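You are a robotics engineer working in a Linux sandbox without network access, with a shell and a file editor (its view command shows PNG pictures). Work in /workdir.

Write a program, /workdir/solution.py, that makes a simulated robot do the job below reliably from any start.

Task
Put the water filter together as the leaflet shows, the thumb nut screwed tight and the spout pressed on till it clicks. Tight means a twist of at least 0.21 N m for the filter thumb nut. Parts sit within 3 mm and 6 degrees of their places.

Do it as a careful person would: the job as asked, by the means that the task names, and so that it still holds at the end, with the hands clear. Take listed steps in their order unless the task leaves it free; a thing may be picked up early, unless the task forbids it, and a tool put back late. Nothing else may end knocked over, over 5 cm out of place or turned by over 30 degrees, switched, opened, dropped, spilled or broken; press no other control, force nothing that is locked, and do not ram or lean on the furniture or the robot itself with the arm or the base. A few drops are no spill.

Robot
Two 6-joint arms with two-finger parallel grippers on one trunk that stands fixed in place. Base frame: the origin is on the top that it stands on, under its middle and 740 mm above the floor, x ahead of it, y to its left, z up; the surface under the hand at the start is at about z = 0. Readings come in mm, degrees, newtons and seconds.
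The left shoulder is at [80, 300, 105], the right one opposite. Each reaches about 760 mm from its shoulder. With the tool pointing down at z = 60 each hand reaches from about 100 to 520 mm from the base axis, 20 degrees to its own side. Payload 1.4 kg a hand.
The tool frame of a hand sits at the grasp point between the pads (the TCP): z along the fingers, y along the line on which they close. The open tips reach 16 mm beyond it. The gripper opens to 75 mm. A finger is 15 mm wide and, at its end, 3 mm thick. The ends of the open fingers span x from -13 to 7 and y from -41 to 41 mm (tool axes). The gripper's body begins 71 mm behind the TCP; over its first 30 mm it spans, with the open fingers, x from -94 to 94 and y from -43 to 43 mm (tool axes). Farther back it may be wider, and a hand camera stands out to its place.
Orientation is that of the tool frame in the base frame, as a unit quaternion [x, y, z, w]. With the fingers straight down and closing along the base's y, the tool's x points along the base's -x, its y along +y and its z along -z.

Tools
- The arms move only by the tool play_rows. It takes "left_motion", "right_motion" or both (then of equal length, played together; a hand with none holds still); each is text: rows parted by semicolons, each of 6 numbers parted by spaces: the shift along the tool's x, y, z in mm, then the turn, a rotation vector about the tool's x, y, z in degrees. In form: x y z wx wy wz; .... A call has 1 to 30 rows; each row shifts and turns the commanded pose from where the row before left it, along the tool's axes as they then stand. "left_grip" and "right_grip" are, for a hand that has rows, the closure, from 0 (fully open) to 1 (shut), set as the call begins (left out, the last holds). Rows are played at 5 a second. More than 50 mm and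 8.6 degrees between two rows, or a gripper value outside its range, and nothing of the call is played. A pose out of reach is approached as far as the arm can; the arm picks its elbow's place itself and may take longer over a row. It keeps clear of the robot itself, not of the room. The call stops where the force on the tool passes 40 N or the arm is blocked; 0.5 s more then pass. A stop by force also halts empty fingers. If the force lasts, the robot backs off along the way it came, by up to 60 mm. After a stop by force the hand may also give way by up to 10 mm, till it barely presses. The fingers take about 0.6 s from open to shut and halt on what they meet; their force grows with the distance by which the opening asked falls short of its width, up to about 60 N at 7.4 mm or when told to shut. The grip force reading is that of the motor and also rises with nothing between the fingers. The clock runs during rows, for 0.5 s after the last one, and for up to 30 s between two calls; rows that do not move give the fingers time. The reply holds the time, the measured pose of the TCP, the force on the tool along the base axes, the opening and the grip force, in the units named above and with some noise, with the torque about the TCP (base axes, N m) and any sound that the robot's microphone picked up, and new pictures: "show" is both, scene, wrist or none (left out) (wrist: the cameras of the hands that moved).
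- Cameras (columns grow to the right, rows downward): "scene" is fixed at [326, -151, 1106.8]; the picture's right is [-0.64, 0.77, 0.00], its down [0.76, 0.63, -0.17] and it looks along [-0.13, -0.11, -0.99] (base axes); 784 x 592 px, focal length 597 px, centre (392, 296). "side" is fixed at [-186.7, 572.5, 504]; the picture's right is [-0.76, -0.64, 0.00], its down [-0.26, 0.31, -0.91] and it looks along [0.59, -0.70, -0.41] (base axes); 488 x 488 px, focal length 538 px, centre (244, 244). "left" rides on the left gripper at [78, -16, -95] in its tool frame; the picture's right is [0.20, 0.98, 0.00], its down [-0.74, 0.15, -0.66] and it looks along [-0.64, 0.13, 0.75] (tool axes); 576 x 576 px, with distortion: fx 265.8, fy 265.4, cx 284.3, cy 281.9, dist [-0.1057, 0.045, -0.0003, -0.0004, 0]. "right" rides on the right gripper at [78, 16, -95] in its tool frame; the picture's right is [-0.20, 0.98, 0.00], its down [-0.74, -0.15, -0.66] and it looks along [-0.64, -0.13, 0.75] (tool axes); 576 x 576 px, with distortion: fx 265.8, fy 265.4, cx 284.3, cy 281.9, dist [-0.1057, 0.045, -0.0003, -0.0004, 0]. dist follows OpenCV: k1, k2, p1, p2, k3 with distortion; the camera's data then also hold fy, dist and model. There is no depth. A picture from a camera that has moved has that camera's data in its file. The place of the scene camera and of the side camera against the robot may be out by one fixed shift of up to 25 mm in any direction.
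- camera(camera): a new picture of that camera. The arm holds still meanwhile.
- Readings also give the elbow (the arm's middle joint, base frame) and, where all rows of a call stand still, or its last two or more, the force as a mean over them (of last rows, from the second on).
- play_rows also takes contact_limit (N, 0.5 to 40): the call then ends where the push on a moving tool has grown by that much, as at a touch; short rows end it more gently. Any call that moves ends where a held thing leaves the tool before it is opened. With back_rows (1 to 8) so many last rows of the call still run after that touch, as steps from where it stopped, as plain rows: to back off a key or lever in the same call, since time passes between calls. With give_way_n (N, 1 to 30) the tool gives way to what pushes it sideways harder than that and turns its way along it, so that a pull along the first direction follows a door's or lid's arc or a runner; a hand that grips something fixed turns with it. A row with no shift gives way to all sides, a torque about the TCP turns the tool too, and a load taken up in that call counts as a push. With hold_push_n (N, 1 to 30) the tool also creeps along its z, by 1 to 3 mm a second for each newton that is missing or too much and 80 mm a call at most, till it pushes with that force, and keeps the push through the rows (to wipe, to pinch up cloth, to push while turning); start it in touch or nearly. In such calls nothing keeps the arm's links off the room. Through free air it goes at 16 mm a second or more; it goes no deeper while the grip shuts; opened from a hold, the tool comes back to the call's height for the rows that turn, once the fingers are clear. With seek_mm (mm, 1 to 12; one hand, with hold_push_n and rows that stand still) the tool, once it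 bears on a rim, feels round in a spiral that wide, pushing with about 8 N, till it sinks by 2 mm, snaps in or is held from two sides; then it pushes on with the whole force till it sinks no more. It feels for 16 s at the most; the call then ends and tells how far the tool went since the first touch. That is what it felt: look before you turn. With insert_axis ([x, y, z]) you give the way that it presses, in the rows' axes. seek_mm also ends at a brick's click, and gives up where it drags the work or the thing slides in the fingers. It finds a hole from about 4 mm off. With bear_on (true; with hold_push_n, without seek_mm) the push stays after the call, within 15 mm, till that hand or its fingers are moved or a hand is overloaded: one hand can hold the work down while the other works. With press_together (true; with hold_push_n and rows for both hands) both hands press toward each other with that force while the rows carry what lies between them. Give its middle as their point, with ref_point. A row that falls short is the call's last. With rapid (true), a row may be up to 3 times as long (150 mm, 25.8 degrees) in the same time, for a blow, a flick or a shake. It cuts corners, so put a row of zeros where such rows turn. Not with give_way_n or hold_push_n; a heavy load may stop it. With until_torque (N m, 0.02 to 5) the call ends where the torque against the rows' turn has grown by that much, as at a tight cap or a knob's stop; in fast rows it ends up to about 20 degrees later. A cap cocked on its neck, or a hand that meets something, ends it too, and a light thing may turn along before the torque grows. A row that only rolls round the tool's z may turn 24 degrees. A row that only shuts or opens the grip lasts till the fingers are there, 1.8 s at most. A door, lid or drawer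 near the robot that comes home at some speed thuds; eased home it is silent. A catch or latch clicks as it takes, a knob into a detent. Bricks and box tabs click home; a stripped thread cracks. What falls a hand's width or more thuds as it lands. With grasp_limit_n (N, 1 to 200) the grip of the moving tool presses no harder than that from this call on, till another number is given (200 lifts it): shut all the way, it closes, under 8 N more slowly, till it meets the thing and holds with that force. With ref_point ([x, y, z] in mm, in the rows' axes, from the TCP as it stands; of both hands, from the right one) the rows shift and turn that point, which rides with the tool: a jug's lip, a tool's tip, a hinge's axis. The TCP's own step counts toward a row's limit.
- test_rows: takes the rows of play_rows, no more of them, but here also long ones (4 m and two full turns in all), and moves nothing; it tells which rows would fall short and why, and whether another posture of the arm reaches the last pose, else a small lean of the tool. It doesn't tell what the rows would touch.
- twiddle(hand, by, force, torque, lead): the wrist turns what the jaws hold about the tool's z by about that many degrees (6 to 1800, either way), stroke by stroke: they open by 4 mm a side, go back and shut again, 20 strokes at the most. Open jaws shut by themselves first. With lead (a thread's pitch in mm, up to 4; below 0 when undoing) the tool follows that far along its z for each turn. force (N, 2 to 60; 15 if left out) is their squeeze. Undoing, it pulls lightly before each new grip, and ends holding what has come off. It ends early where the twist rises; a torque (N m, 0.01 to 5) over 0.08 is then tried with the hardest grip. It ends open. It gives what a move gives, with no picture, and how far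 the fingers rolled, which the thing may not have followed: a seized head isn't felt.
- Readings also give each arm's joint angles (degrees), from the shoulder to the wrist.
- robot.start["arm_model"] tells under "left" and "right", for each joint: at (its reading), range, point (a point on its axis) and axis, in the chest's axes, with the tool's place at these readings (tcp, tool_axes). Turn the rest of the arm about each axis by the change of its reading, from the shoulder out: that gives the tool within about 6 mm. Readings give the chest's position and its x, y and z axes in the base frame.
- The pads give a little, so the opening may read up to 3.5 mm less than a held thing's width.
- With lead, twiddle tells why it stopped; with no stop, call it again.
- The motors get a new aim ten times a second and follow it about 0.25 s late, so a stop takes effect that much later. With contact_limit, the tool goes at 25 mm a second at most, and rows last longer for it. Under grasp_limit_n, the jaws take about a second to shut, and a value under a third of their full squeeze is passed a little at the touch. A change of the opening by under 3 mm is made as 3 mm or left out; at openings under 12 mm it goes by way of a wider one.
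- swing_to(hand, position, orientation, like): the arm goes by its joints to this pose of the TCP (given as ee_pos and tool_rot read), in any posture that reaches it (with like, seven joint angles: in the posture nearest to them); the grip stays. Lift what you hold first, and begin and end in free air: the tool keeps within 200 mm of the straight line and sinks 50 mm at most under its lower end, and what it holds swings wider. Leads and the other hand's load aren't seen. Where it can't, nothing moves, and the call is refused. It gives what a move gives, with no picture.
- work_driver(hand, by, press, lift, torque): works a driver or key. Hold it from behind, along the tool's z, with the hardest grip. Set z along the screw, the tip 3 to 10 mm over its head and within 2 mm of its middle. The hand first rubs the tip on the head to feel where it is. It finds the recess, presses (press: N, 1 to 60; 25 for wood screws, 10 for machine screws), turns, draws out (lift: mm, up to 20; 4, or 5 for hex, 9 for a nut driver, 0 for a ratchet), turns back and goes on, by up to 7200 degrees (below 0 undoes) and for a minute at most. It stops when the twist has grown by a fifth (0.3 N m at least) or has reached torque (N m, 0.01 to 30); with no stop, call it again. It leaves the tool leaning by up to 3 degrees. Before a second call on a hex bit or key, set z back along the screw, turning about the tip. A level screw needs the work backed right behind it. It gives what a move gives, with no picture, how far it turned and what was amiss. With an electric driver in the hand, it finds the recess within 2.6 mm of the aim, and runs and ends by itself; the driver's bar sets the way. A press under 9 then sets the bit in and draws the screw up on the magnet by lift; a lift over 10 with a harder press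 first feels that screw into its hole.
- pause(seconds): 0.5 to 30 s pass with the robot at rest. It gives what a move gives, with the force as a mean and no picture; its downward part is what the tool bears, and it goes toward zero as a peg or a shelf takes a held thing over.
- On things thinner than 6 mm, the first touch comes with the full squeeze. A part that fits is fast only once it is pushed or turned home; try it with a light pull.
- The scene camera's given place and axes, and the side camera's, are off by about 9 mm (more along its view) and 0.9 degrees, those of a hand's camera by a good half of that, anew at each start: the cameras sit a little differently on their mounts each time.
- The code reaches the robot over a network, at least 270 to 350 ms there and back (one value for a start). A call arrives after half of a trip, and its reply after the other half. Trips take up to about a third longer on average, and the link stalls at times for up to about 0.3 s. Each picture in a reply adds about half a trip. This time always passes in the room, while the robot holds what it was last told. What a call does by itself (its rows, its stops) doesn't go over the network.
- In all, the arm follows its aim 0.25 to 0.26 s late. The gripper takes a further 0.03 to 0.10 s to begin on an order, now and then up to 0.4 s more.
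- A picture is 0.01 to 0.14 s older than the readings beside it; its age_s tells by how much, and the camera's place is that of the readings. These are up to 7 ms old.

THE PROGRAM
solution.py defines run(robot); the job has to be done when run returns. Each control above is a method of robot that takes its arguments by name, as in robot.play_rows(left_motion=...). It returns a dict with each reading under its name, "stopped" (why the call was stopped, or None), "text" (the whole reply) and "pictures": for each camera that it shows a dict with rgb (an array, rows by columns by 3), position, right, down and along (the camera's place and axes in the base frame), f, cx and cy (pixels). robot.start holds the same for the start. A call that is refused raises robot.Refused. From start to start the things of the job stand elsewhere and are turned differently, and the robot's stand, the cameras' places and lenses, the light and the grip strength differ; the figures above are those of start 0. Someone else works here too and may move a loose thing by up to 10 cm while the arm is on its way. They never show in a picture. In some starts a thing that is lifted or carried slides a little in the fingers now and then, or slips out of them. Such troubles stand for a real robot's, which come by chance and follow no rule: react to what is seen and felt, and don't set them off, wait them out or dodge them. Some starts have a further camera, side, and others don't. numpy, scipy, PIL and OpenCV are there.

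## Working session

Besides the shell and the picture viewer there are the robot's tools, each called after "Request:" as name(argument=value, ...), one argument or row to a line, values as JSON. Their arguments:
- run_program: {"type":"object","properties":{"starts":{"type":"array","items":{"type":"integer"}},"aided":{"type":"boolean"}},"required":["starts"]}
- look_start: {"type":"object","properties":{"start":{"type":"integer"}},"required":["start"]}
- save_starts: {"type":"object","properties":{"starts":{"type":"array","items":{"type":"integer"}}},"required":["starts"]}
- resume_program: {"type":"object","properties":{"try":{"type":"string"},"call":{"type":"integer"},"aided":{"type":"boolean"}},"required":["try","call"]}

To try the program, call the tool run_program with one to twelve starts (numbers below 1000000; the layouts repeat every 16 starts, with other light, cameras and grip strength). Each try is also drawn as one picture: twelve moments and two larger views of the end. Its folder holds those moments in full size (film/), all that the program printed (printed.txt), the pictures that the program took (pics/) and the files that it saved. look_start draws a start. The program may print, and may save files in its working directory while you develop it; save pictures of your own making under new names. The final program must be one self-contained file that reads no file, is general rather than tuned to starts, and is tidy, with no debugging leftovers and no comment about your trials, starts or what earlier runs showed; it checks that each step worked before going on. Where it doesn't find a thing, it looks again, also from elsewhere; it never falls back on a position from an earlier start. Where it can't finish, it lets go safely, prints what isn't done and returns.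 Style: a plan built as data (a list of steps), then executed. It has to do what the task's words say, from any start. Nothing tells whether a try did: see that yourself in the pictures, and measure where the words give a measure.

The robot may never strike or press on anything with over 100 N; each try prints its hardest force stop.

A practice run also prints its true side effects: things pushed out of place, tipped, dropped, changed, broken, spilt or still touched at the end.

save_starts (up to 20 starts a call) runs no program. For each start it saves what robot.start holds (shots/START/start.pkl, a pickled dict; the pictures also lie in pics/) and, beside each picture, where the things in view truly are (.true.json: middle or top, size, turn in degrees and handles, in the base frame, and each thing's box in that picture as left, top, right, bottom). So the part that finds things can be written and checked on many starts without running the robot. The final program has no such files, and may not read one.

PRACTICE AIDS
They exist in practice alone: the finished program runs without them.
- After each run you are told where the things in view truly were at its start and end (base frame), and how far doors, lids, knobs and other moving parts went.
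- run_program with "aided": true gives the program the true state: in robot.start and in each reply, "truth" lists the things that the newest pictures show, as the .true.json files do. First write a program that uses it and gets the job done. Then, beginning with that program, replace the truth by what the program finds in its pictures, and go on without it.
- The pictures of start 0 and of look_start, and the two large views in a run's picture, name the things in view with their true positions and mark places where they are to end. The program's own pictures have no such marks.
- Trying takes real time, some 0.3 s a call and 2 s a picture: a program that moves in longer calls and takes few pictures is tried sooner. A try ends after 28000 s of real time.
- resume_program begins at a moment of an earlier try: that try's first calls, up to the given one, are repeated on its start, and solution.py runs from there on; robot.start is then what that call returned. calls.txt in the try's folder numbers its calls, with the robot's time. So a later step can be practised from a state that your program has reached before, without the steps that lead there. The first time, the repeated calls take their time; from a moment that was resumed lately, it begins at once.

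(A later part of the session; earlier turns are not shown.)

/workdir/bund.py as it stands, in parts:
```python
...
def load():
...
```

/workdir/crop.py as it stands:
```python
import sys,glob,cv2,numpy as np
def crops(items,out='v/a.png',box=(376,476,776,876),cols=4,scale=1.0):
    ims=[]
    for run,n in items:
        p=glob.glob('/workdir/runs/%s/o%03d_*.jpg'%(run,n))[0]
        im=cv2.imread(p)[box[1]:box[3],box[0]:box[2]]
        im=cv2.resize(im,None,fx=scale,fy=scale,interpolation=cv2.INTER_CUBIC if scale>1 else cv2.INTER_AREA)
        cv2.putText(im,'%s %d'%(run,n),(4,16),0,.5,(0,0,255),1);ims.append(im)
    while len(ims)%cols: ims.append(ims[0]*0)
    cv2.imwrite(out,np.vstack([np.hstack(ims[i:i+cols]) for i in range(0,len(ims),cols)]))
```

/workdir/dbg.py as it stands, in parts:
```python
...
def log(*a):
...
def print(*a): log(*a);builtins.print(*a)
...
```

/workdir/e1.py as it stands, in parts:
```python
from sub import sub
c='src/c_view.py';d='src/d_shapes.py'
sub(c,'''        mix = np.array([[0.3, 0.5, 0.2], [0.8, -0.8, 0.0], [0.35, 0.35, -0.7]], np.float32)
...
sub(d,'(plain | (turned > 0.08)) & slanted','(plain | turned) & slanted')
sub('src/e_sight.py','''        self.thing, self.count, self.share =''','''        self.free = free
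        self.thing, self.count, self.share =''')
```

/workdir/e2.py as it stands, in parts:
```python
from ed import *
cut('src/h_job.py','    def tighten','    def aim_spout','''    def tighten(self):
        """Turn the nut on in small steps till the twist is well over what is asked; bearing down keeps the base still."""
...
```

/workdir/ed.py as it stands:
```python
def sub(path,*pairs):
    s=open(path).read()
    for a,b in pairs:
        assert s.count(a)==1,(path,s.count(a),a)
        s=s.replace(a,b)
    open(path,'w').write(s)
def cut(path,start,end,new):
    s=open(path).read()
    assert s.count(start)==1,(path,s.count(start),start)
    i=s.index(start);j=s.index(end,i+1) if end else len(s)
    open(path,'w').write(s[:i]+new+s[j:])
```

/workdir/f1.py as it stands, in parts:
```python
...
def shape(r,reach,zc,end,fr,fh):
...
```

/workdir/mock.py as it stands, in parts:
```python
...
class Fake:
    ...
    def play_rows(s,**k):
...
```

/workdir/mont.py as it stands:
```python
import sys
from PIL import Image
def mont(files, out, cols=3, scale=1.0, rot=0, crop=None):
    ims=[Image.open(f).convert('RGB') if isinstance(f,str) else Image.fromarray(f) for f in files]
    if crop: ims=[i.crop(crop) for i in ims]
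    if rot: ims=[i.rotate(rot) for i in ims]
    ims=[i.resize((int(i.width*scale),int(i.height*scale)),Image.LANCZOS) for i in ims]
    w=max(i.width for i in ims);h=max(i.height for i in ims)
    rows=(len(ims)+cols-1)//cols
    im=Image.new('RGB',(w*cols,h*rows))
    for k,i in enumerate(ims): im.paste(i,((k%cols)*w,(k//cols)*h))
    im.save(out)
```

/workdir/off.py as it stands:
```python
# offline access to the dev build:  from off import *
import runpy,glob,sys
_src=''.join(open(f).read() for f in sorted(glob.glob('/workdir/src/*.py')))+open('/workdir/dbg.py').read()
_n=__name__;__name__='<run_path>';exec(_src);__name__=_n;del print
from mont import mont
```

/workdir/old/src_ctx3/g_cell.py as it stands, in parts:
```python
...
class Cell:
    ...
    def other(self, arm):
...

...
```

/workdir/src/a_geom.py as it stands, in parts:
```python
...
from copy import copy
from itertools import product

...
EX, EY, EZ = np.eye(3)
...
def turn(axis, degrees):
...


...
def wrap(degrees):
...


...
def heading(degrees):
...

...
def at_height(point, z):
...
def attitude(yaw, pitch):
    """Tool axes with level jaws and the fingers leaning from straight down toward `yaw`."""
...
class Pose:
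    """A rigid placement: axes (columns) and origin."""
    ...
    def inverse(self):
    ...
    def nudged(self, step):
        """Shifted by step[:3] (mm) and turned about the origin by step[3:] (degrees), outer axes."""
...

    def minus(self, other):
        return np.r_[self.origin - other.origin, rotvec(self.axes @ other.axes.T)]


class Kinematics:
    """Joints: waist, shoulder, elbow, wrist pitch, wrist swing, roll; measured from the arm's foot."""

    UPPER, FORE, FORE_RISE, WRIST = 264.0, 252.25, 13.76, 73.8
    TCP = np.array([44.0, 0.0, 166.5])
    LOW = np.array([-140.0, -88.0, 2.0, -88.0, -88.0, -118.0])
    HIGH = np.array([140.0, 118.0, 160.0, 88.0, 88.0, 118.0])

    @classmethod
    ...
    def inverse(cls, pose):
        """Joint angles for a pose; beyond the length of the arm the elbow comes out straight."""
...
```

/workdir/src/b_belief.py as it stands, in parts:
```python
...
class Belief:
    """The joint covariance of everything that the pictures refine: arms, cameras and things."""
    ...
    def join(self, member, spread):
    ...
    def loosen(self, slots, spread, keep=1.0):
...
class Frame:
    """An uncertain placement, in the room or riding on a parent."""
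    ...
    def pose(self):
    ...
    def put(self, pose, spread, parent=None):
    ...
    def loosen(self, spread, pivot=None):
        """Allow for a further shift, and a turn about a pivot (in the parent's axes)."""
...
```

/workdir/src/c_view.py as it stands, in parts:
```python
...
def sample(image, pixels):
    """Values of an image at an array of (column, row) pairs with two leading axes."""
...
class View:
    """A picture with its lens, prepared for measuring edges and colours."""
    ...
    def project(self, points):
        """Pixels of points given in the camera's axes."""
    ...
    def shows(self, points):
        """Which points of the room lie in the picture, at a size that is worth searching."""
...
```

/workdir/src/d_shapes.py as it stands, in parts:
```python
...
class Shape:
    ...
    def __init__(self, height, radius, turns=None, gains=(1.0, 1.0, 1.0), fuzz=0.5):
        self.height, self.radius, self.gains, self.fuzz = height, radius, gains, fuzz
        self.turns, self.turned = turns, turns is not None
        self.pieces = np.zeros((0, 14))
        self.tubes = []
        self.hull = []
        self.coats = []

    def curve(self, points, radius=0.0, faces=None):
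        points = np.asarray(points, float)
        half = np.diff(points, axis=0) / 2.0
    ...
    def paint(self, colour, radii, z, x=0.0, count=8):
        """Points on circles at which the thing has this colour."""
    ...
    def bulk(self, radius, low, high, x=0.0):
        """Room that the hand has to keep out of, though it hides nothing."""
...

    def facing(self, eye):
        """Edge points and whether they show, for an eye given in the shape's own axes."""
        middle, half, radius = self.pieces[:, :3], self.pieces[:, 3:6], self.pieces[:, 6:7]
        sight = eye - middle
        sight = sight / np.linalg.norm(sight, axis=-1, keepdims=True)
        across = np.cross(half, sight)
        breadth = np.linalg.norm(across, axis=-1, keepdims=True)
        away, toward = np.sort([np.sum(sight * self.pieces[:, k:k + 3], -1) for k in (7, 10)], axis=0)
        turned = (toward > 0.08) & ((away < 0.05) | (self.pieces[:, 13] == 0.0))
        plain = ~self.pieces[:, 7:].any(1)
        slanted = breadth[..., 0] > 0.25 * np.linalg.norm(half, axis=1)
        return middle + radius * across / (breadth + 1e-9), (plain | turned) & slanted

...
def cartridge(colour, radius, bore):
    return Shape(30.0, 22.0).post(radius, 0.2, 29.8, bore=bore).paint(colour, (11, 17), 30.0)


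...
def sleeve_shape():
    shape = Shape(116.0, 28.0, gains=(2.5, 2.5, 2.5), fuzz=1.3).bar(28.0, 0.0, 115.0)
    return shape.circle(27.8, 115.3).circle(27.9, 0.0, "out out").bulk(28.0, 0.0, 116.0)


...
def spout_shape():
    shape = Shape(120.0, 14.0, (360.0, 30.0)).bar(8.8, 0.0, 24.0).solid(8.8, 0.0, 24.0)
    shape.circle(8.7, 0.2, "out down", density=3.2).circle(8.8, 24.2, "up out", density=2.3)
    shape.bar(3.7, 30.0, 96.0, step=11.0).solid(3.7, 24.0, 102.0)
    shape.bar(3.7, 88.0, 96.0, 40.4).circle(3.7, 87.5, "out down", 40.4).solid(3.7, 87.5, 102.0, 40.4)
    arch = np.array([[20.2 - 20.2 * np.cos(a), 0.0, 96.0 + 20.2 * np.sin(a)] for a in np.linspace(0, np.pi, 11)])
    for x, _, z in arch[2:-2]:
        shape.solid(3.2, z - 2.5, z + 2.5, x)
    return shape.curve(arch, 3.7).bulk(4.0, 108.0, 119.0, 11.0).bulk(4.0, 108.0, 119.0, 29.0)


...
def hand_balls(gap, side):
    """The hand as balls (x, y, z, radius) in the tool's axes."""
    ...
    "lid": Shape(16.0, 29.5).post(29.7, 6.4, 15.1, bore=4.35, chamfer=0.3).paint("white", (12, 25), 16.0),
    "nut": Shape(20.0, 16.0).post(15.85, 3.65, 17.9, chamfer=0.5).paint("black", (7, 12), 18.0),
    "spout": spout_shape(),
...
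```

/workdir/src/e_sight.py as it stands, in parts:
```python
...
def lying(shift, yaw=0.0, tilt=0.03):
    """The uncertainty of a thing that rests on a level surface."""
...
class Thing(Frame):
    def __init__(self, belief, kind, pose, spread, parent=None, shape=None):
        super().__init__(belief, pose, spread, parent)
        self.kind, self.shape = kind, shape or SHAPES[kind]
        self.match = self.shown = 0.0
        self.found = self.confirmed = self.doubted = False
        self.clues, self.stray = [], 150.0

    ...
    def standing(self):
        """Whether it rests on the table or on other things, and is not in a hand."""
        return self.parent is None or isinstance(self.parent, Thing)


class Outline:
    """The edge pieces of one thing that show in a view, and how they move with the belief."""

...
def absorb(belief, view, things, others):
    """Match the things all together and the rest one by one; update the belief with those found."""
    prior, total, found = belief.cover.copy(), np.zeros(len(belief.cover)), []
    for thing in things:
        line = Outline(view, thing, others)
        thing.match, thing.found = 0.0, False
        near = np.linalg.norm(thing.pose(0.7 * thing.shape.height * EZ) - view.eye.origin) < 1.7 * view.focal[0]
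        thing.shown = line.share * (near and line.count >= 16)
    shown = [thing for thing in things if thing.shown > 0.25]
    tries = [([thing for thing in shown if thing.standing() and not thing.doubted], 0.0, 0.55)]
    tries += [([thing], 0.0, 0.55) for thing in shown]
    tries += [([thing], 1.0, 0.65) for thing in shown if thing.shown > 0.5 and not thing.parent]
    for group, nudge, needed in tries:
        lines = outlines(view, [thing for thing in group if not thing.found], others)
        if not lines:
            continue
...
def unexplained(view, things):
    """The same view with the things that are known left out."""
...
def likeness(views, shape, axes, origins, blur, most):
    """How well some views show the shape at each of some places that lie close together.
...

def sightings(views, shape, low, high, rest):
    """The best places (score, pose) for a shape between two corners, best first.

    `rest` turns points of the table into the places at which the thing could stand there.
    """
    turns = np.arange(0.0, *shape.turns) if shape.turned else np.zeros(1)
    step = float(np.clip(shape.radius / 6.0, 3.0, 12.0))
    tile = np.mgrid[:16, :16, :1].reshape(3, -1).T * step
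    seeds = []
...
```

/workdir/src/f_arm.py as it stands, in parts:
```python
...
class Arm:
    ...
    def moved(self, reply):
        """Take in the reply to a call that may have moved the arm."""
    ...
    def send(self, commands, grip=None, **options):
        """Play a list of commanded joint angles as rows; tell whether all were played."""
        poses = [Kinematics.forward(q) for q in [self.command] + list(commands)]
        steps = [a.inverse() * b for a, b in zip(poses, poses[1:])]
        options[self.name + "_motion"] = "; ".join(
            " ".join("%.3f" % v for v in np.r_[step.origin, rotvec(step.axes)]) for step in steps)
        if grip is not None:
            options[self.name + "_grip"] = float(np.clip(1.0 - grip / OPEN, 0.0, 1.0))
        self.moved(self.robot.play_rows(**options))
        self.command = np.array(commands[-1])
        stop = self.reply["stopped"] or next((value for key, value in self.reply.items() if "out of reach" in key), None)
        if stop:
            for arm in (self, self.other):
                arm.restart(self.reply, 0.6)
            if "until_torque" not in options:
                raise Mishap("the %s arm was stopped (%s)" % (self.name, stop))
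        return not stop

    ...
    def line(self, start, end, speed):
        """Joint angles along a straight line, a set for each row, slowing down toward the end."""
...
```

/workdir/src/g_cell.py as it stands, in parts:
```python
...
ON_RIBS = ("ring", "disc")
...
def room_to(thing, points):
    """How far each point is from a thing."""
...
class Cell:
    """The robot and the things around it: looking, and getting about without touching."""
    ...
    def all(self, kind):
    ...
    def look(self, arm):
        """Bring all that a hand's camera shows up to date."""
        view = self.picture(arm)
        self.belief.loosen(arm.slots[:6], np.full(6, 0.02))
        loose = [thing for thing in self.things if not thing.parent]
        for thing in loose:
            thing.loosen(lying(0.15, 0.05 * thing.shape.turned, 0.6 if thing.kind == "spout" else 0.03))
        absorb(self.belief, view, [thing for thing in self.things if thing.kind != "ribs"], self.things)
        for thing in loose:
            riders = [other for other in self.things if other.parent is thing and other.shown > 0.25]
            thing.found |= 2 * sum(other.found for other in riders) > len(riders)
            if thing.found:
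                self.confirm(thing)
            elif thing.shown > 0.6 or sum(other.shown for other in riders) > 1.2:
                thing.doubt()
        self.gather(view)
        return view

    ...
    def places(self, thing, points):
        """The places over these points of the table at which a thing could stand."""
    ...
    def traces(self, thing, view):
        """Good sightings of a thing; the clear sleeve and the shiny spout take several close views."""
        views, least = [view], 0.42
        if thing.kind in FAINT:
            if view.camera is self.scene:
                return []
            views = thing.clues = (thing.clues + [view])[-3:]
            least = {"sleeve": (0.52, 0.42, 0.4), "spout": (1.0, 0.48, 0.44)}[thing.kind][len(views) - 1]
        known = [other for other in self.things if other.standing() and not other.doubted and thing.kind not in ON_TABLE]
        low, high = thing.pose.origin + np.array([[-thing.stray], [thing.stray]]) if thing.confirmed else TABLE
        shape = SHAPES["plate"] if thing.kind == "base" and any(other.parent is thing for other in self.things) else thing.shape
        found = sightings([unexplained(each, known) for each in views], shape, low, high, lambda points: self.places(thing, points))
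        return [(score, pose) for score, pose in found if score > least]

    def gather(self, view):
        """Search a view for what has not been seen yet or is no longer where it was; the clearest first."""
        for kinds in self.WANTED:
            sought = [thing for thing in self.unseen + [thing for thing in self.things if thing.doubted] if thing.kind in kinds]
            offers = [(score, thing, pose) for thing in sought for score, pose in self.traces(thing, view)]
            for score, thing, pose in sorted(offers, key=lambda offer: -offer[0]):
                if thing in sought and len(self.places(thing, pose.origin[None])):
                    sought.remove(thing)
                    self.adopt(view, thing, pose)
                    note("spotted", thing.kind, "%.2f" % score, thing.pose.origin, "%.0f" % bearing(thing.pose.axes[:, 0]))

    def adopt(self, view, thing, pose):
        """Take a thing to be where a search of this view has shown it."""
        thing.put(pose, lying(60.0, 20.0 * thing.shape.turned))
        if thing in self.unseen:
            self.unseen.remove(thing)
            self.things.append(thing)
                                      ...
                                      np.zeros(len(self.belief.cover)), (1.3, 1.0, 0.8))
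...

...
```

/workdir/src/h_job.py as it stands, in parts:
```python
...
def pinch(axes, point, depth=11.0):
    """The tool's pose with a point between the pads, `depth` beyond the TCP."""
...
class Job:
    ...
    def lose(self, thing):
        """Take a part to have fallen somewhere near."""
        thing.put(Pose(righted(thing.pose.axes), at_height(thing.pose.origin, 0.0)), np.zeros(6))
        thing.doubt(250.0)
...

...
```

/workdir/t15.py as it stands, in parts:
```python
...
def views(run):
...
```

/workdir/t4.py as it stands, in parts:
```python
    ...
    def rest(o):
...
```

View /workdir/v/a.png

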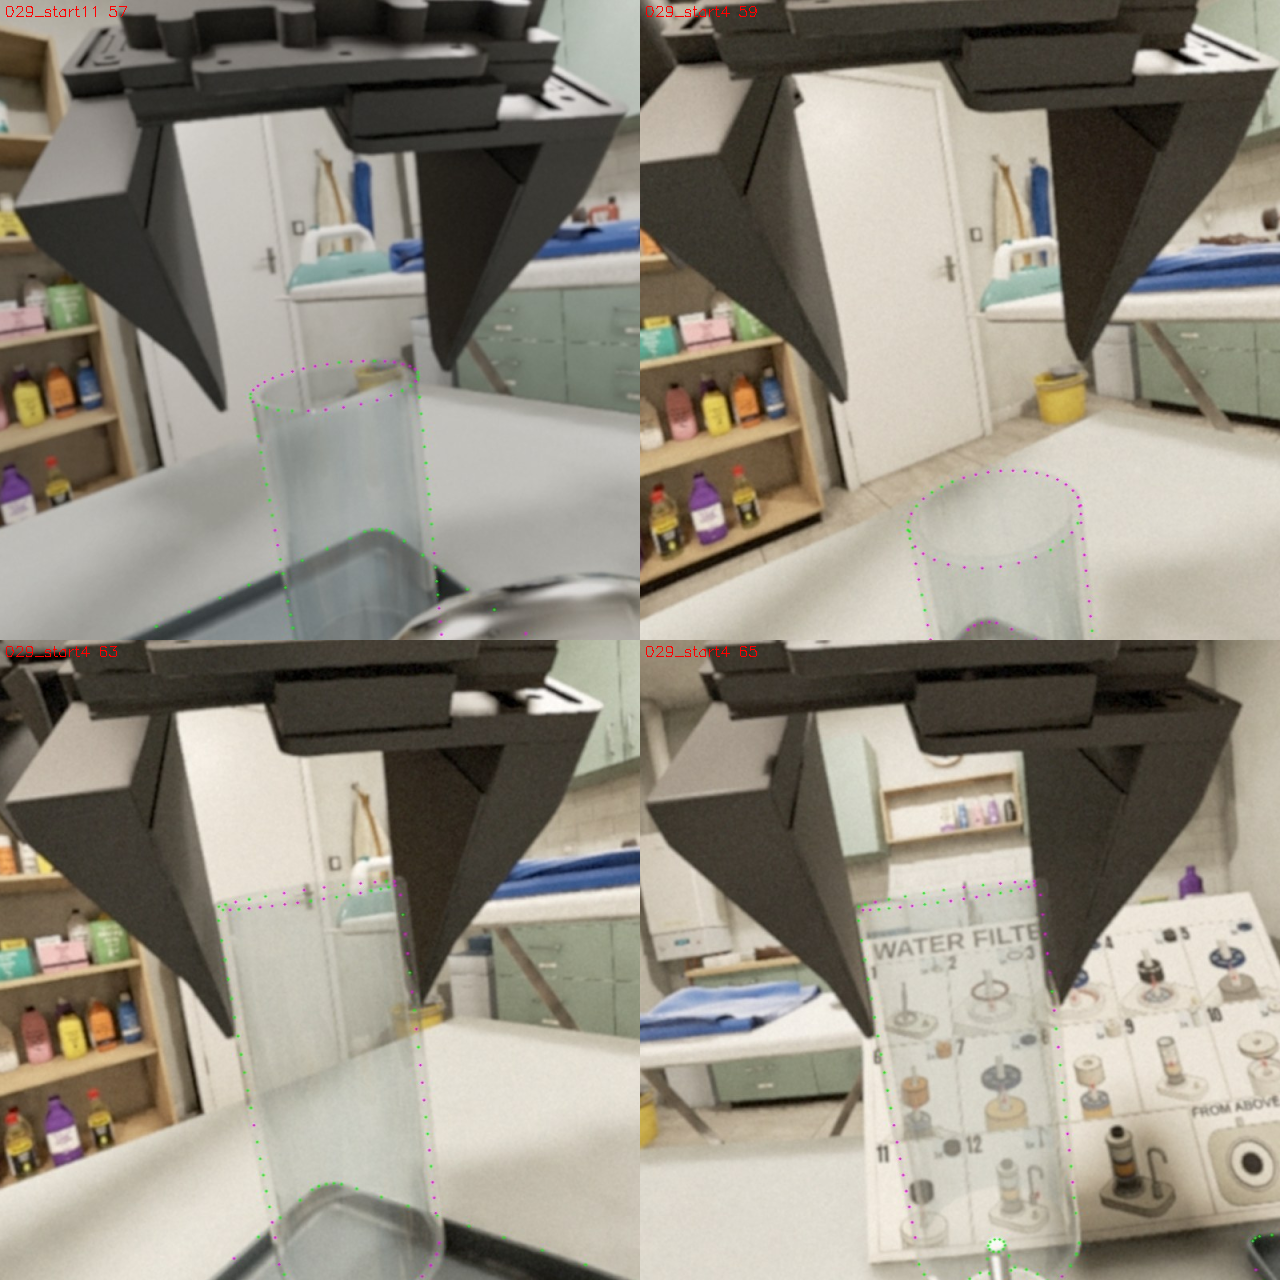

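```bash
cd /workdir && for d in runs/02[6-9]_*; do echo -n "$(basename $d):$(ls $d/v*.pkl 2>/dev/null| wc -l) "; done; echo; cat t20.py; python3 - <<'E'
import json,glob
for s in (0,3,4,7,9):
    f=glob.glob('/workdir/shots/%d/pics/*scene.true.json'%s)[0]
    d=json.load(open(f)); d=d if isinstance(d,list) else d.get('things',d)
    print(s,[(t['name'],t.get('centre'),t.get('size'),t.get('yaw')) for t in d if not any(k in t['name'] for k in('filter ','cartridge','disc','ring','tray'))])
E
```

```text
026_start0:102 026_start4:86 026_start7:118 027_start7:15 028_start0:115 028_start1:110 028_start2:158 028_start3:137 028_start4:124 028_start5:105 028_start6:104 028_start8:115 029_start10:25 029_start11:108 029_start12:24 029_start13:48 029_start14:3 029_start15:138 029_start2:23 029_start4:26 029_start6:22 029_start9:7 
from off import *
import time
def go(run,n):
    pic,ax,o,op,things,truth=pickle.load(open('runs/%s/v%03d.pkl'%(run,n),'rb'))
    b=Belief();v=View(pic,Frame(b,Pose(ax,o),np.zeros(6)));v.open=op.astype(np.float32)
    p=[Pose(a,p) for k,a,p,_ in things if k=='base'][0];tb=truth_pose([t for t in truth if t['name']=='filter base'][0])
    out=[]
    for k in ('base','plate'):
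        f=sightings([v],SHAPES[k],p.origin-150,p.origin+150,lambda pts:pts)
        out.append(' '.join('%.2f(%.0f,%.0f)'%(s,np.linalg.norm(q.origin-p.origin),wrap(bearing(q.axes[:,0])-bearing(tb.axes[:,0]))) for s,q in f[:2]))
    print(run,n,' | '.join(out))
for n in (99,100,101): go('028_start6',n)
import re
for s in (0,2,3,8):
    run='028_start%d'%s;L=open('runs/%s/log.txt'%run).read().split('\n')
    ns=[int(L[i-1].split()[1]) for i,l in enumerate(L) if l.strip().startswith('seat') and L[i-1].strip().startswith('look')]
    for n in ns[2::3]: go(run,n)
0 [('small washing tub', [315.0, -780.0, 45.0], [190.0, 300.0, 90.0], -90.0), ('small yellow t-shirt', [326.0, -788.0, 36.0], None, None)]
3 [('small yellow t-shirt', [326.0, -488.0, 36.0], None, None)]
4 []
7 [('small yellow t-shirt', [326.0, -488.0, 36.0], None, None), ('small washing tub', [315.0, -480.0, 45.0], [190.0, 300.0, 90.0], -90.0)]
9 [('small washing tub', [265.0, -730.0, 45.0], [190.0, 300.0, 90.0], -90.0), ('small yellow t-shirt', [276.0, -738.0, 36.0], None, None)]
```

```bash
cd /workdir && python3 - <<'E'
import cv2,glob,numpy as np
ims=[cv2.imread(glob.glob('/workdir/shots/%d/pics/*scene.png'%s)[0]) for s in (4,3)]
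cv2.imwrite('v/a.png',np.hstack(ims))
E
cat > t22.py <<'E'
from off import *
rng=np.random.default_rng(0)
def tint(view,line,thing):
    # blueness just inside the outline less just outside
    c=view.project(view.eye.inverse()(thing.pose(58*EZ)))
    n=line.normals*np.sign(np.sum((c-line.pixels)*line.normals,1))[:,None]
    def b(d):
        p=sum(sample(view.smooth,line.pixels[:,None]+np.array(d)[:,None]*n[:,None]+k*line.along[:,None]).mean(1) for k in(-.7,0,.7))/3+8
        return np.log(p[:,2]/p[:,0])
    return b([4,6,8,10])-b([-4,-6,-8,-10])
R=[]
for f in sorted(glob.glob('runs/02[689]_*/v*.pkl')):
    try: pic,ax,o,op,things,truth=pickle.load(open(f,'rb'))
    except Exception: continue
    s=[Pose(a,p) for k,a,p,_ in things if k=='sleeve']
    if not s or s[0].origin[2]>10 or np.linalg.norm(s[0].origin-o)>420: continue
    v=None
    for d in (0,25,50):
        b=Belief();cam=Frame(b,Pose(ax,o),[1.5,1.5,1.5,.2,.2,.2])
        if v is None: v=View(pic,cam);v.open=op.astype(np.float32)
        v.camera=cam;v.eye=cam.pose
        oth=[Thing(b,k,Pose(a,p),np.zeros(6)) for k,a,p,_ in things if k in('lid','spout','nut','base')]
        t=Thing(b,'sleeve',s[0].nudged(np.r_[d*heading(rng.uniform(0,360)),0,0,0]),lying(1.))
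        absorb(b,v,[t],oth)
        if t.shown<.6: break
        l=Outline(v,t,oth);x=tint(v,l,t)
        R.append((d,t.match,np.median(x),np.mean(np.clip(x,-.05,.05)),t.found,f))
pickle.dump(R,open('t22.pkl','wb'))
np.set_printoptions(precision=3)
for d in (0,25,50):
    a=np.array([r[1:5] for r in R if r[0]==d],float);print(d,len(a),a[:,3].mean());print(np.percentile(a[:,:3],[0,2,10,50,90,98,100],axis=0).T)
E
time OMP_NUM_THREADS=1 python3 t22.py
```

```text
0 110 0.9545454545454546
[[ 0.51   0.532  0.638  0.796  0.918  0.953  0.962]
 [-0.007 -0.     0.008  0.021  0.037  0.043  0.051]
 [-0.009  0.001  0.007  0.019  0.031  0.037  0.038]]
25 106 0.4811320754716981
[[ 0.294  0.364  0.426  0.559  0.777  0.849  0.874]
 [-0.007 -0.003  0.001  0.008  0.036  0.043  0.051]
 [-0.007 -0.005 -0.     0.013  0.03   0.038  0.038]]
50 99 0.0
[[ 0.099  0.182  0.216  0.352  0.472  0.505  0.526]
 [-0.006 -0.004 -0.002  0.001  0.005  0.01   0.033]
 [-0.012 -0.008 -0.004  0.003  0.011  0.015  0.028]]
real	0m16.602s
user	0m15.678s
sys	0m2.259s
```

View /workdir/v/a.png

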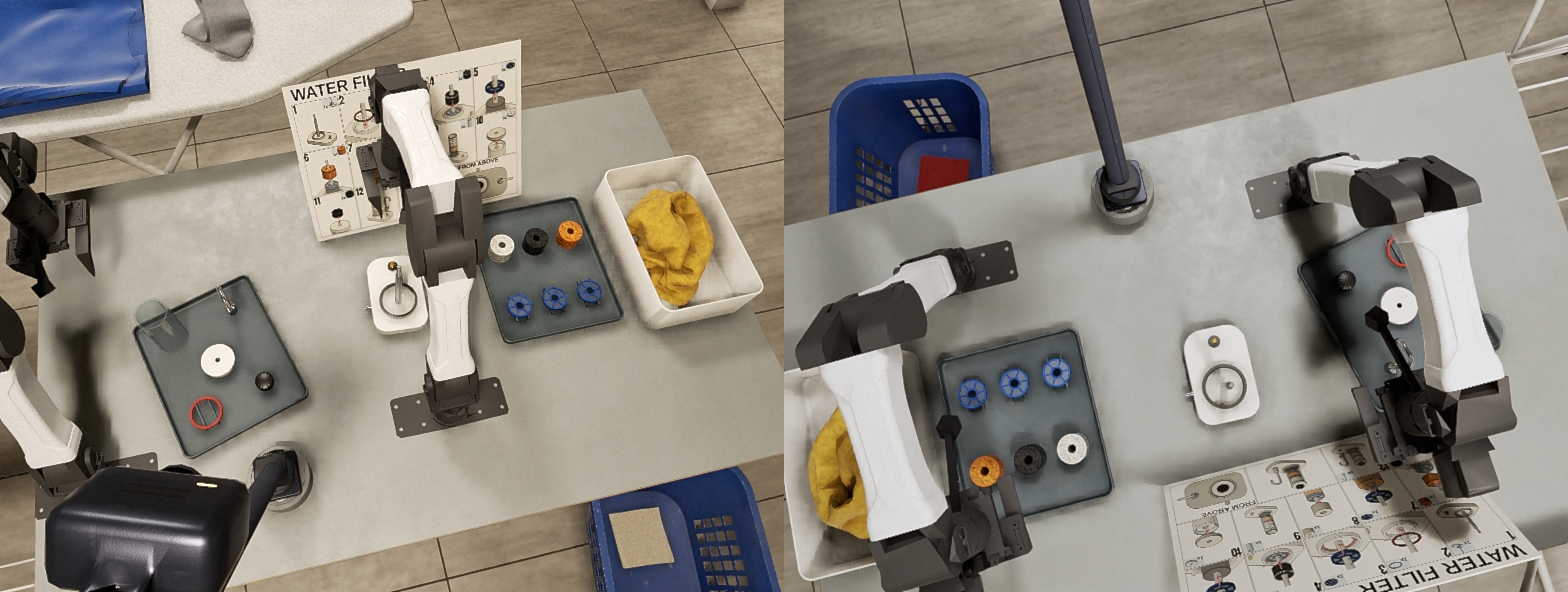

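```bash
cd /workdir && cp -r src old/src_ctx7a && python3 - <<'E'
from ed import *
sub('src/f_arm.py',
('''        self.moved(self.robot.play_rows(**options))
        self.command = np.array(commands[-1])
''','''        self.moved(self.robot.play_rows(**options))
        moving, self.command = np.any(commands[-1] != self.command), np.array(commands[-1])
'''),
('''            if "until_torque" not in options:
''','''            if "until_torque" not in options and (moving or self.reply["stopped"]):
'''))
sub('src/g_cell.py',
('''            elif thing.shown > 0.6 or sum(other.shown for other in riders) > 1.2:
''','''            elif thing.shown > 0.6 and (thing.kind != "sleeve" or thing.match < 0.5) or sum(other.shown for other in riders) > 1.2:
'''))
sub('src/h_job.py',
('''at_height(thing.pose.origin, 0.0)), np.zeros(6))''','''at_height(thing.pose.origin, 0.0)), lying(15.0))'''))
E
python3 - <<'E'
from off import *
for n in (116,117,120,137):
    try: pic,ax,o,op,things,truth=pickle.load(open('runs/029_start15/v%03d.pkl'%n,'rb'))
    except Exception as e: print(n,e);continue
    print(n,[t for t in truth if 'spout' in t['name']])
E
awk '/== step 13/{p=1} p' runs/029_start15/log.txt | cut -c1-130 | head -24;  awk '/== step 7/,/== step 8/' runs/029_start13/log.txt | cut -c1-130 | head -16
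```

```text
116 [{'name': 'filter spout', 'centre': [315.0, 318.0, 13.0], 'size': [53.0, 17.0, 120.0], 'yaw': -116.0, 'tilt': 93, 'foot_top_z': [1.0, 25.0]}]
117 [{'name': 'filter spout', 'centre': [315.0, 318.0, 13.0], 'size': [53.0, 17.0, 120.0], 'yaw': -116.0, 'tilt': 93, 'foot_top_z': [1.0, 25.0]}]
120 [{'name': 'filter spout', 'centre': [315.0, 318.0, 13.0], 'size': [53.0, 17.0, 120.0], 'yaw': -116.0, 'tilt': 93, 'foot_top_z': [1.0, 25.0]}]
137 [{'name': 'filter spout', 'centre': [315.0, 318.0, 13.0], 'size': [53.0, 17.0, 120.0], 'yaw': -116.0, 'tilt': 93, 'foot_top_z': [1.0, 25.0]}]
== step 13 set the spout on its nipple call 392 t 1067 cpu 77
   look 110 c394 l jump [-0.   0.4  0.4  0.1 -0.   0.1] tr10 sp8
   look 111 c397 l jump [ 0.4  0.6 -0.   0.  -0.   0.2] tr9 ba7 re9 mi8 di9 di8 DI4 ca6 RI3 li7 SL4 sp8
   choose spout left [-60.1   5.9 -60.3   5.4 -60.4   4.7 -60.5   3.8 -18.5 -17.  -22.7 -17.  -27.4 -17.1 -32.9 -17.1]
   look 112 c399 l jump [-0.3  0.1 -0.4  0.   0.1 -0. ] tr9 ba8 sp8
   look 113 c401 l jump [-0.  -0.   0.2  0.  -0.   0. ] tr9 ba7 sp8
   at [ 0.7  0.3  1.4  0.1 -0.2 -0.1]
   gap 6.8
  ! 405 play_rows ['stopped in row 5 (left hand): the held thing left the tool; the commanded pose is now the measured one']
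set the spout on its nipple: the left arm was stopped (stopped in row 5 (left hand): the held thing left the tool; the commanded p
   look 114 c409 l jump [-0.3 -0.2 -0.2 -0.   0.1 -0. ] tr8 ba8 re8 mi8 di8 di8 di8 ca6 nu7 ri6 li10 SL5 SP4
   look 115 c412 l jump [ 0.   0.3  0.2  0.  -0.   0.1] tr10 SP4
   look 116 c415 l jump [ 0.1  0.4  0.1  0.1 -0.  -0. ] tr9 ba8 SP3
   look 117 c419 l jump [-0.2  0.2  0.1  0.1 -0.  -0. ] tr10 SP4
   look 118 c422 l jump [-0.1  0.1 -0.1  0.   0.1 -0. ] tr9
   look 119 c425 l jump [-0.  -0.3 -0.  -0.1  0.  -0.1] tr8 SP4
   look 120 c430 r jump [-6.   0.4  0.5  0.1 -0.1  0.1] tr10 sp7
   look 121 c434 l jump [-0.1 -0.1 -0.  -0.   0.   0. ] tr10 SP4
   look 122 c437 l jump [ 0.3  0.3  0.1  0.1 -0.1  0. ] tr9 ba9 ca6 SP4
   look 123 c439 l jump [-0.2 -0.5 -0.4 -0.1  0.1 -0.1] tr8 ba8 re8 mi9 di8 di9 di7 ca7 nu7 ri6 li8 SL5 SP4
   look 124 c442 l jump [-0.1  0.1  0.1 -0.   0.   0.1] tr9 SP4
   look 125 c445 l jump [ 0.4  0.4  0.3  0.1 -0.1 -0.1] tr10 ba8 SP3
   look 126 c448 l jump [-0.  -0.4 -0.  -0.   0.  -0. ] tr8 SP5
   look 127 c451 l jump [-0.2 -0.1 -0.2 -0.   0.1 -0. ] tr9 SP5
== step 7 fit the mineral cartridge call 148 t 397 cpu 30
   choose mineral cartridge right [-17.3 -17.3 -17.3 -17.3   8.    7.5   7.    6.5]
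   look 49 c150 r jump [ 0.1 -0.3  0.2  0.  -0.  -0.1] tr9 mi10
   look 50 c152 r jump [ 0.2 -0.1  0.3 -0.  -0.1 -0. ] tr10 mi9
   at [-0.9  0.2  0.6 -0.6 -1.6  0.8]
   gap 42.6
  ! 155 play_rows ['stopped in row 6 (right hand): the held thing left the tool; the commanded pose is now the measured one']
fit the mineral cartridge: the right arm was stopped (stopped in row 6 (right hand): the held thing left the tool; the commanded p
   look 51 c159 r jump [-10.   15.3  -0.6  -0.    0.1   0.7] tr10 ba8 re8 mi8 ri6 di9 di8 di10 ca6
   choose mineral cartridge right [-17.3 -17.3 -17.3 -17.3   8.    7.5   7.    6.5]
   look 52 c161 r jump [ 0.5  0.7  0.3  0.  -0.   0.1] tr9 mi7
   spotted mineral cartridge 0.89 [ 355.  -377.7    6. ] 0
   look 53 c163 r jump [-0.1  0.2  0.   0.   0.   0. ] tr9 MI9
   look 54 c164 r jump [-0.  0.  0.  0.  0. -0.] tr9 mi9
   at [ 0.2  0.1  1.6 -0.4 -1.6 -0.6]
   gap 43.3
```

```bash
cd /workdir && python3 -c "
from crop import *
crops([('029_start15',n) for n in (114,115,116,117)],box=(76,276,1076,1152),cols=2,scale=0.7)"
```

```text
(no output)
```

View /workdir/v/a.png

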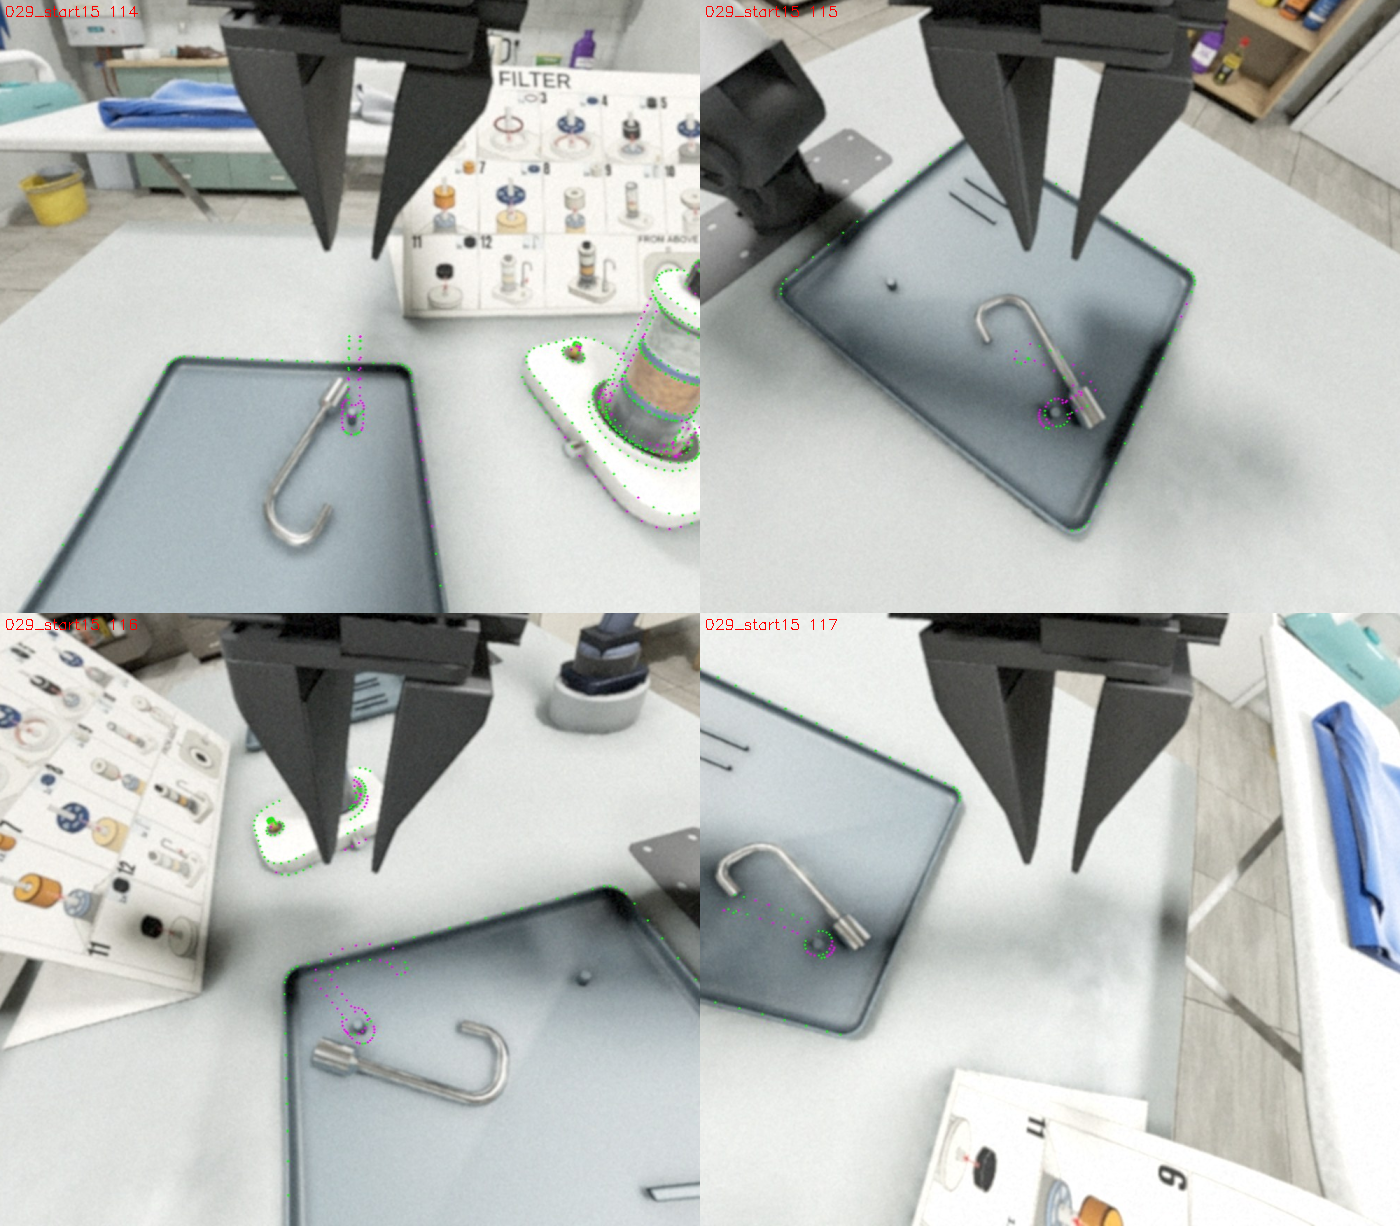

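```bash
cd /workdir && python3 - <<'E'
from ed import *
sub('src/d_shapes.py',
('''        self.coats = []

''','''        self.coats = []
        self.postures = [UPRIGHT]

'''),
('''    def facing(self, eye):
''','''    def topples(self, height, tilt=90.0, spins=(0.0,)):
        """It may also lie on its side, with the middle of its axis at this height."""
        self.postures += [Pose(turn(EY, tilt) @ turn(EZ, spin), height * EZ) * Pose(None, -self.height / 2.0 * EZ) for spin in spins]
        return self

    def facing(self, eye):
'''),
('''.paint(colour, (11, 17), 30.0)''','''.paint(colour, (11, 17), 30.0).topples(radius)'''),
('''.bulk(28.0, 0.0, 116.0)''','''.bulk(28.0, 0.0, 116.0).topples(28.0)'''),
('''.bulk(4.0, 108.0, 119.0, 29.0)''','''.bulk(4.0, 108.0, 119.0, 29.0).topples(6.9, 93.0, (90.0, -90.0))'''),
('''.paint("black", (7, 12), 18.0)''','''.paint("black", (7, 12), 18.0).topples(15.85)'''))
sub('src/a_geom.py',
('''class Kinematics:''','''UPRIGHT = Pose()


class Kinematics:'''))
cut('src/e_sight.py','def sightings(',None,'''def sightings(views, shape, posture, low, high, rest):
    """The best places (score, pose) for a shape in a posture between two corners, best first.

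    `rest` turns points of the table into the places at which the thing could stand there.
    """
    def scores(origins, yaw, blur, most):
        pose = Pose(turn(EZ, yaw)) * posture
        return likeness(views, shape, pose.axes, origins + pose.origin, blur * step, most)

    span = shape.turns if posture is UPRIGHT else (360.0, 12.0 if shape.height > 50.0 else 30.0)
    turns = np.arange(0.0, *span) if span else np.zeros(1)
    step = float(np.clip(shape.radius / 6.0, 3.0 if posture is UPRIGHT else 5.0, 12.0))
    tile = np.mgrid[:16, :16, :1].reshape(3, -1).T * step
    seeds = []
    for corner in np.mgrid[low[0]:high[0]:16 * step, low[1]:high[1]:16 * step].reshape(2, -1).T:
        origins = tile + at_height(corner, 0.0)
        origins = rest(origins[np.all(origins[:, :2] < high[:2], 1)])
        origins = origins[views[-1].shows(origins)]
        for yaw in turns if len(origins) else ():
            score = scores(origins, yaw, 0.4, 48)
            seeds += [(score[k], origins[k], yaw) for k in np.argsort(-score)[:3]]
    seeds.sort(key=lambda seed: -seed[0])
    tried, found = [], []
    for _, origin, yaw in seeds:
        if len(found) < 8 and all(np.linalg.norm(origin - o) > 2.5 * step or abs(wrap(yaw - y)) > 65.0 for o, y in tried):
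            tried.append((origin, yaw))
            for share, blur, wide in ((0.5, 0.2, 2), (0.2, 0.08, 10), (0.08, 0.0, 2)):
                origins = origin + (np.mgrid[-2:3, -2:3, :1].reshape(3, -1).T * share * step)
                yaws = yaw + (np.arange(-wide, wide + 1) * share * span[1] if span else turns)
                table = np.array([scores(origins, y, blur, 150) for y in yaws])
                i, k = np.unravel_index(np.argmax(table), table.shape)
                origin, yaw = origins[k], yaws[i]
            found.append((table.max(), Pose(turn(EZ, yaw), origin) * posture))
    return sorted(found, key=lambda pair: -pair[0])
''')
E
cat > t23.py <<'E'
from off import *
import time
def getview(run,n):
    pic,ax,o,op,things,truth=pickle.load(open('runs/%s/v%03d.pkl'%(run,n),'rb'))
    b=Belief();v=View(pic,Frame(b,Pose(ax,o),np.zeros(6)));v.open=op.astype(np.float32)
    return v,[Thing(b,k,Pose(a,p),np.zeros(6)) for k,a,p,_ in things],truth
def go(run,n,kind,stray=150):
    v,things,truth=getview(run,n)
    c=Cell.__new__(Cell);c.things=things
    t=c.all(kind)[0];t.confirmed=t.doubted=True
    u=unexplained(v,[x for x in things if x is not t]);out=[]
    for p in t.shape.postures:
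        t0=time.time();f=sightings([u],t.shape,p,t.pose.origin-stray,t.pose.origin+stray,lambda pts:c.places(t,pts))
        out.append(' '.join('%.2f%s'%(s,np.round(q(t.shape.height/2*EZ)[:2])) for s,q in f[:1])+' %.1fs'%(time.time()-t0))
    print(run,n,' | '.join(out))
if __name__=='__main__':
    for n in list(range(114,128))+[110,111,112]: go('029_start15',n,'spout')
    for n in (55,56,57,58,59): go('029_start11',n,'sleeve')
E
OMP_NUM_THREADS=1 python3 t23.py
```

```text
029_start15 114 0.32[483. 238.] 0.7s | 0.36[318. 336.] 0.6s | 0.29[486. 186.] 0.6s
029_start15 115 0.28[344. 295.] 0.7s | 0.55[325. 338.] 0.6s | 0.27[354. 332.] 0.6s
029_start15 116 0.36[482. 214.] 0.6s | 0.48[327. 339.] 0.6s | 0.34[496. 183.] 0.6s
029_start15 117 0.41[368. 309.] 0.7s | 0.47[325. 338.] 0.6s | 0.24[373. 301.] 0.6s
029_start15 118 0.13[477. 236.] 0.3s | 0.14[457. 280.] 0.3s | 0.18[393. 358.] 0.3s
029_start15 119 0.36[276. 352.] 0.5s | 0.44[325. 337.] 0.4s | 0.28[330. 333.] 0.4s
029_start15 120 0.23[490. 240.] 0.7s | 0.32[484. 158.] 0.6s | 0.31[303. 307.] 0.6s
029_start15 121 0.32[337. 301.] 0.7s | 0.55[318. 339.] 0.6s | 0.29[369. 361.] 0.6s
029_start15 122 0.29[497. 201.] 0.6s | 0.37[320. 340.] 0.6s | 0.32[494. 193.] 0.6s
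029_start15 123 0.32[477. 239.] 0.7s | 0.42[318. 339.] 0.6s | 0.28[479. 189.] 0.6s
029_start15 124 0.29[362. 312.] 0.7s | 0.53[318. 339.] 0.6s | 0.26[349. 328.] 0.6s
029_start15 125 0.33[476. 215.] 0.6s | 0.48[321. 341.] 0.6s | 0.31[490. 183.] 0.6s
029_start15 126 0.26[365. 313.] 0.4s | 0.25[480. 178.] 0.4s | 0.27[502. 203.] 0.4s
029_start15 127 0.35[346. 319.] 0.5s | 0.28[478. 185.] 0.4s | 0.30[479. 160.] 0.4s
029_start15 110 0.50[349. 300.] 0.7s | 0.25[354. 332.] 0.6s | 0.26[394. 346.] 0.6s
029_start15 111 0.53[349. 301.] 0.6s | 0.25[489. 186.] 0.6s | 0.27[358. 348.] 0.6s
029_start15 112 0.54[348. 300.] 0.6s | 0.31[486. 160.] 0.5s | 0.24[491. 155.] 0.5s
029_start11 55 0.23[505.  64.] 0.0s | 0.27[505.  60.] 0.2sTraceback (most recent call last):
  File "/workdir/t23.py", line 18, in <module>
    for n in (55,56,57,58,59): go('029_start11',n,'sleeve')
                               ~~^^^^^^^^^^^^^^^^^^^^^^^^^^
  File "/workdir/t23.py", line 8, in go
    v,things,truth=getview(run,n)
                   ~~~~~~~^^^^^^^
  File "/workdir/t23.py", line 4, in getview
    pic,ax,o,op,things,truth=pickle.load(open('runs/%s/v%03d.pkl'%(run,n),'rb'))
                                         ~~~~^^^^^^^^^^^^^^^^^^^^^^^^^^^^^^^^^^
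FileNotFoundError: [Errno 2] No such file or directory: 'runs/029_start11/v056.pkl'
```

```bash
cd /workdir && python3 - <<'E'
from ed import *
sub('src/d_shapes.py',('self.postures = [UPRIGHT]','self.postures = []'),('self.postures += [','self.postures = ['))
sub('src/e_sight.py',
('''self.found = self.confirmed = self.doubted = False''','''self.found = self.confirmed = self.doubted = self.fallen = False'''),
('''        return self.parent is None or isinstance(self.parent, Thing)
''','''        return self.parent is None or isinstance(self.parent, Thing)

    def middle(self):
        return self.pose(self.shape.height / 2.0 * EZ)
'''),
('''(near and line.count >= 16)''','''(near and line.count >= 16 and not (thing.fallen and thing.doubted))'''))
sub('src/a_geom.py',
('''    def minus(self, other):''','''    def toppled(self):
        return self.axes[2, 2] < 0.5

    def minus(self, other):'''))
cut('src/g_cell.py','''        found = sightings([unexplained(each, known)''','''    def gather(''','''        views, rest = [unexplained(each, known) for each in views], partial(self.places, thing)
        found = [(score, pose) for score, pose in sightings(views, shape, UPRIGHT, low, high, rest) if score > least]
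        if thing.confirmed and view.camera is not self.scene and len(thing.clues) != 1:
            found += [(score - 0.08, pose) for posture in shape.postures
                      for score, pose in sightings(views[-1:], shape, posture, low, high, rest) if score > 0.44]
        return found

''')
sub('src/a_geom.py',('from itertools','from functools import partial\nfrom itertools'))
sub('src/g_cell.py',
('''        thing.put(pose, lying(60.0, 20.0 * thing.shape.turned))
''','''        thing.fallen = pose.toppled() or thing.fallen and thing.kind in ON_RIBS
        thing.put(pose, lying(60.0, 20.0 * thing.shape.turned))
        if thing.fallen:
            thing.loosen([0.0, 0.0, 3.0, 5.0, 5.0, 5.0], thing.middle())
'''))
E
cat > t24.py <<'E'
# hand-part clearance of candidate low holds
from off import *
b=Belief()
for kind,pt,w,yaws in (('spout',[20.2,0,92],47.8,(90,)),('spout',[0,0,62],7.4,(90,)),('sleeve',[0,0,70],55.5,(0,)),('carbon cartridge',[0,0,17],44,(0,)),('nut',[0,0,12],31,(0,))):
    t=Thing(b,kind,Pose(),np.zeros(6))
    for lean in (40,50,60,-40,-50,-60):
        h=pinch(attitude(yaws[0],lean),pt,13);B=hand_balls(w+12,1)
        print(kind,w,lean,'%.1f'%np.min(room_to(t,h(B[:,:3]))-B[:,3]),end=' | ')
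    print()
for lean in range(-50,61,10):
    h=pinch(attitude(0,lean),[0,0,0],14);B=hand_balls(20,1);z=h(B[:,:3])[:,2]-B[:,3];print(lean,'%.1f'%z.min(),B[np.argmin(z)])
E
python3 t24.py
```

```text
spout 47.8 40 5.6 | spout 47.8 50 5.6 | spout 47.8 60 5.5 | spout 47.8 -40 5.5 | spout 47.8 -50 5.5 | spout 47.8 -60 5.5 | 
spout 7.4 40 -5.3 | spout 7.4 50 -1.4 | spout 7.4 60 5.5 | spout 7.4 -40 5.5 | spout 7.4 -50 5.5 | spout 7.4 -60 5.5 | 
sleeve 55.5 40 5.3 | sleeve 55.5 50 5.3 | sleeve 55.5 60 5.3 | sleeve 55.5 -40 5.3 | sleeve 55.5 -50 5.3 | sleeve 55.5 -60 5.3 | 
carbon cartridge 44 40 5.4 | carbon cartridge 44 50 5.4 | carbon cartridge 44 60 5.4 | carbon cartridge 44 -40 5.4 | carbon cartridge 44 -50 5.4 | carbon cartridge 44 -60 5.4 | 
nut 31 40 5.2 | nut 31 50 5.2 | nut 31 60 5.2 | nut 31 -40 5.2 | nut 31 -50 5.2 | nut 31 -60 5.2 | 
-50 -18.2 [-82. -33. -75.  13.]
-40 -3.6 [ -3.  -11.5  14.    2. ]
-30 -3.2 [ -3.  -11.5  14.    2. ]
-20 -2.9 [ -3.  -11.5  14.    2. ]
-10 -2.4 [ -3.  -11.5  14.    2. ]
0 -2.0 [  2.  -11.5  14.    2. ]
10 -2.4 [  2.  -11.5  14.    2. ]
20 -2.9 [  2.  -11.5  14.    2. ]
30 -3.2 [  2.  -11.5  14.    2. ]
40 -3.6 [  2.  -11.5  14.    2. ]
50 -8.5 [  84.  -16. -103.   19.]
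60 -33.7 [  84.  -16. -103.   19.]
```

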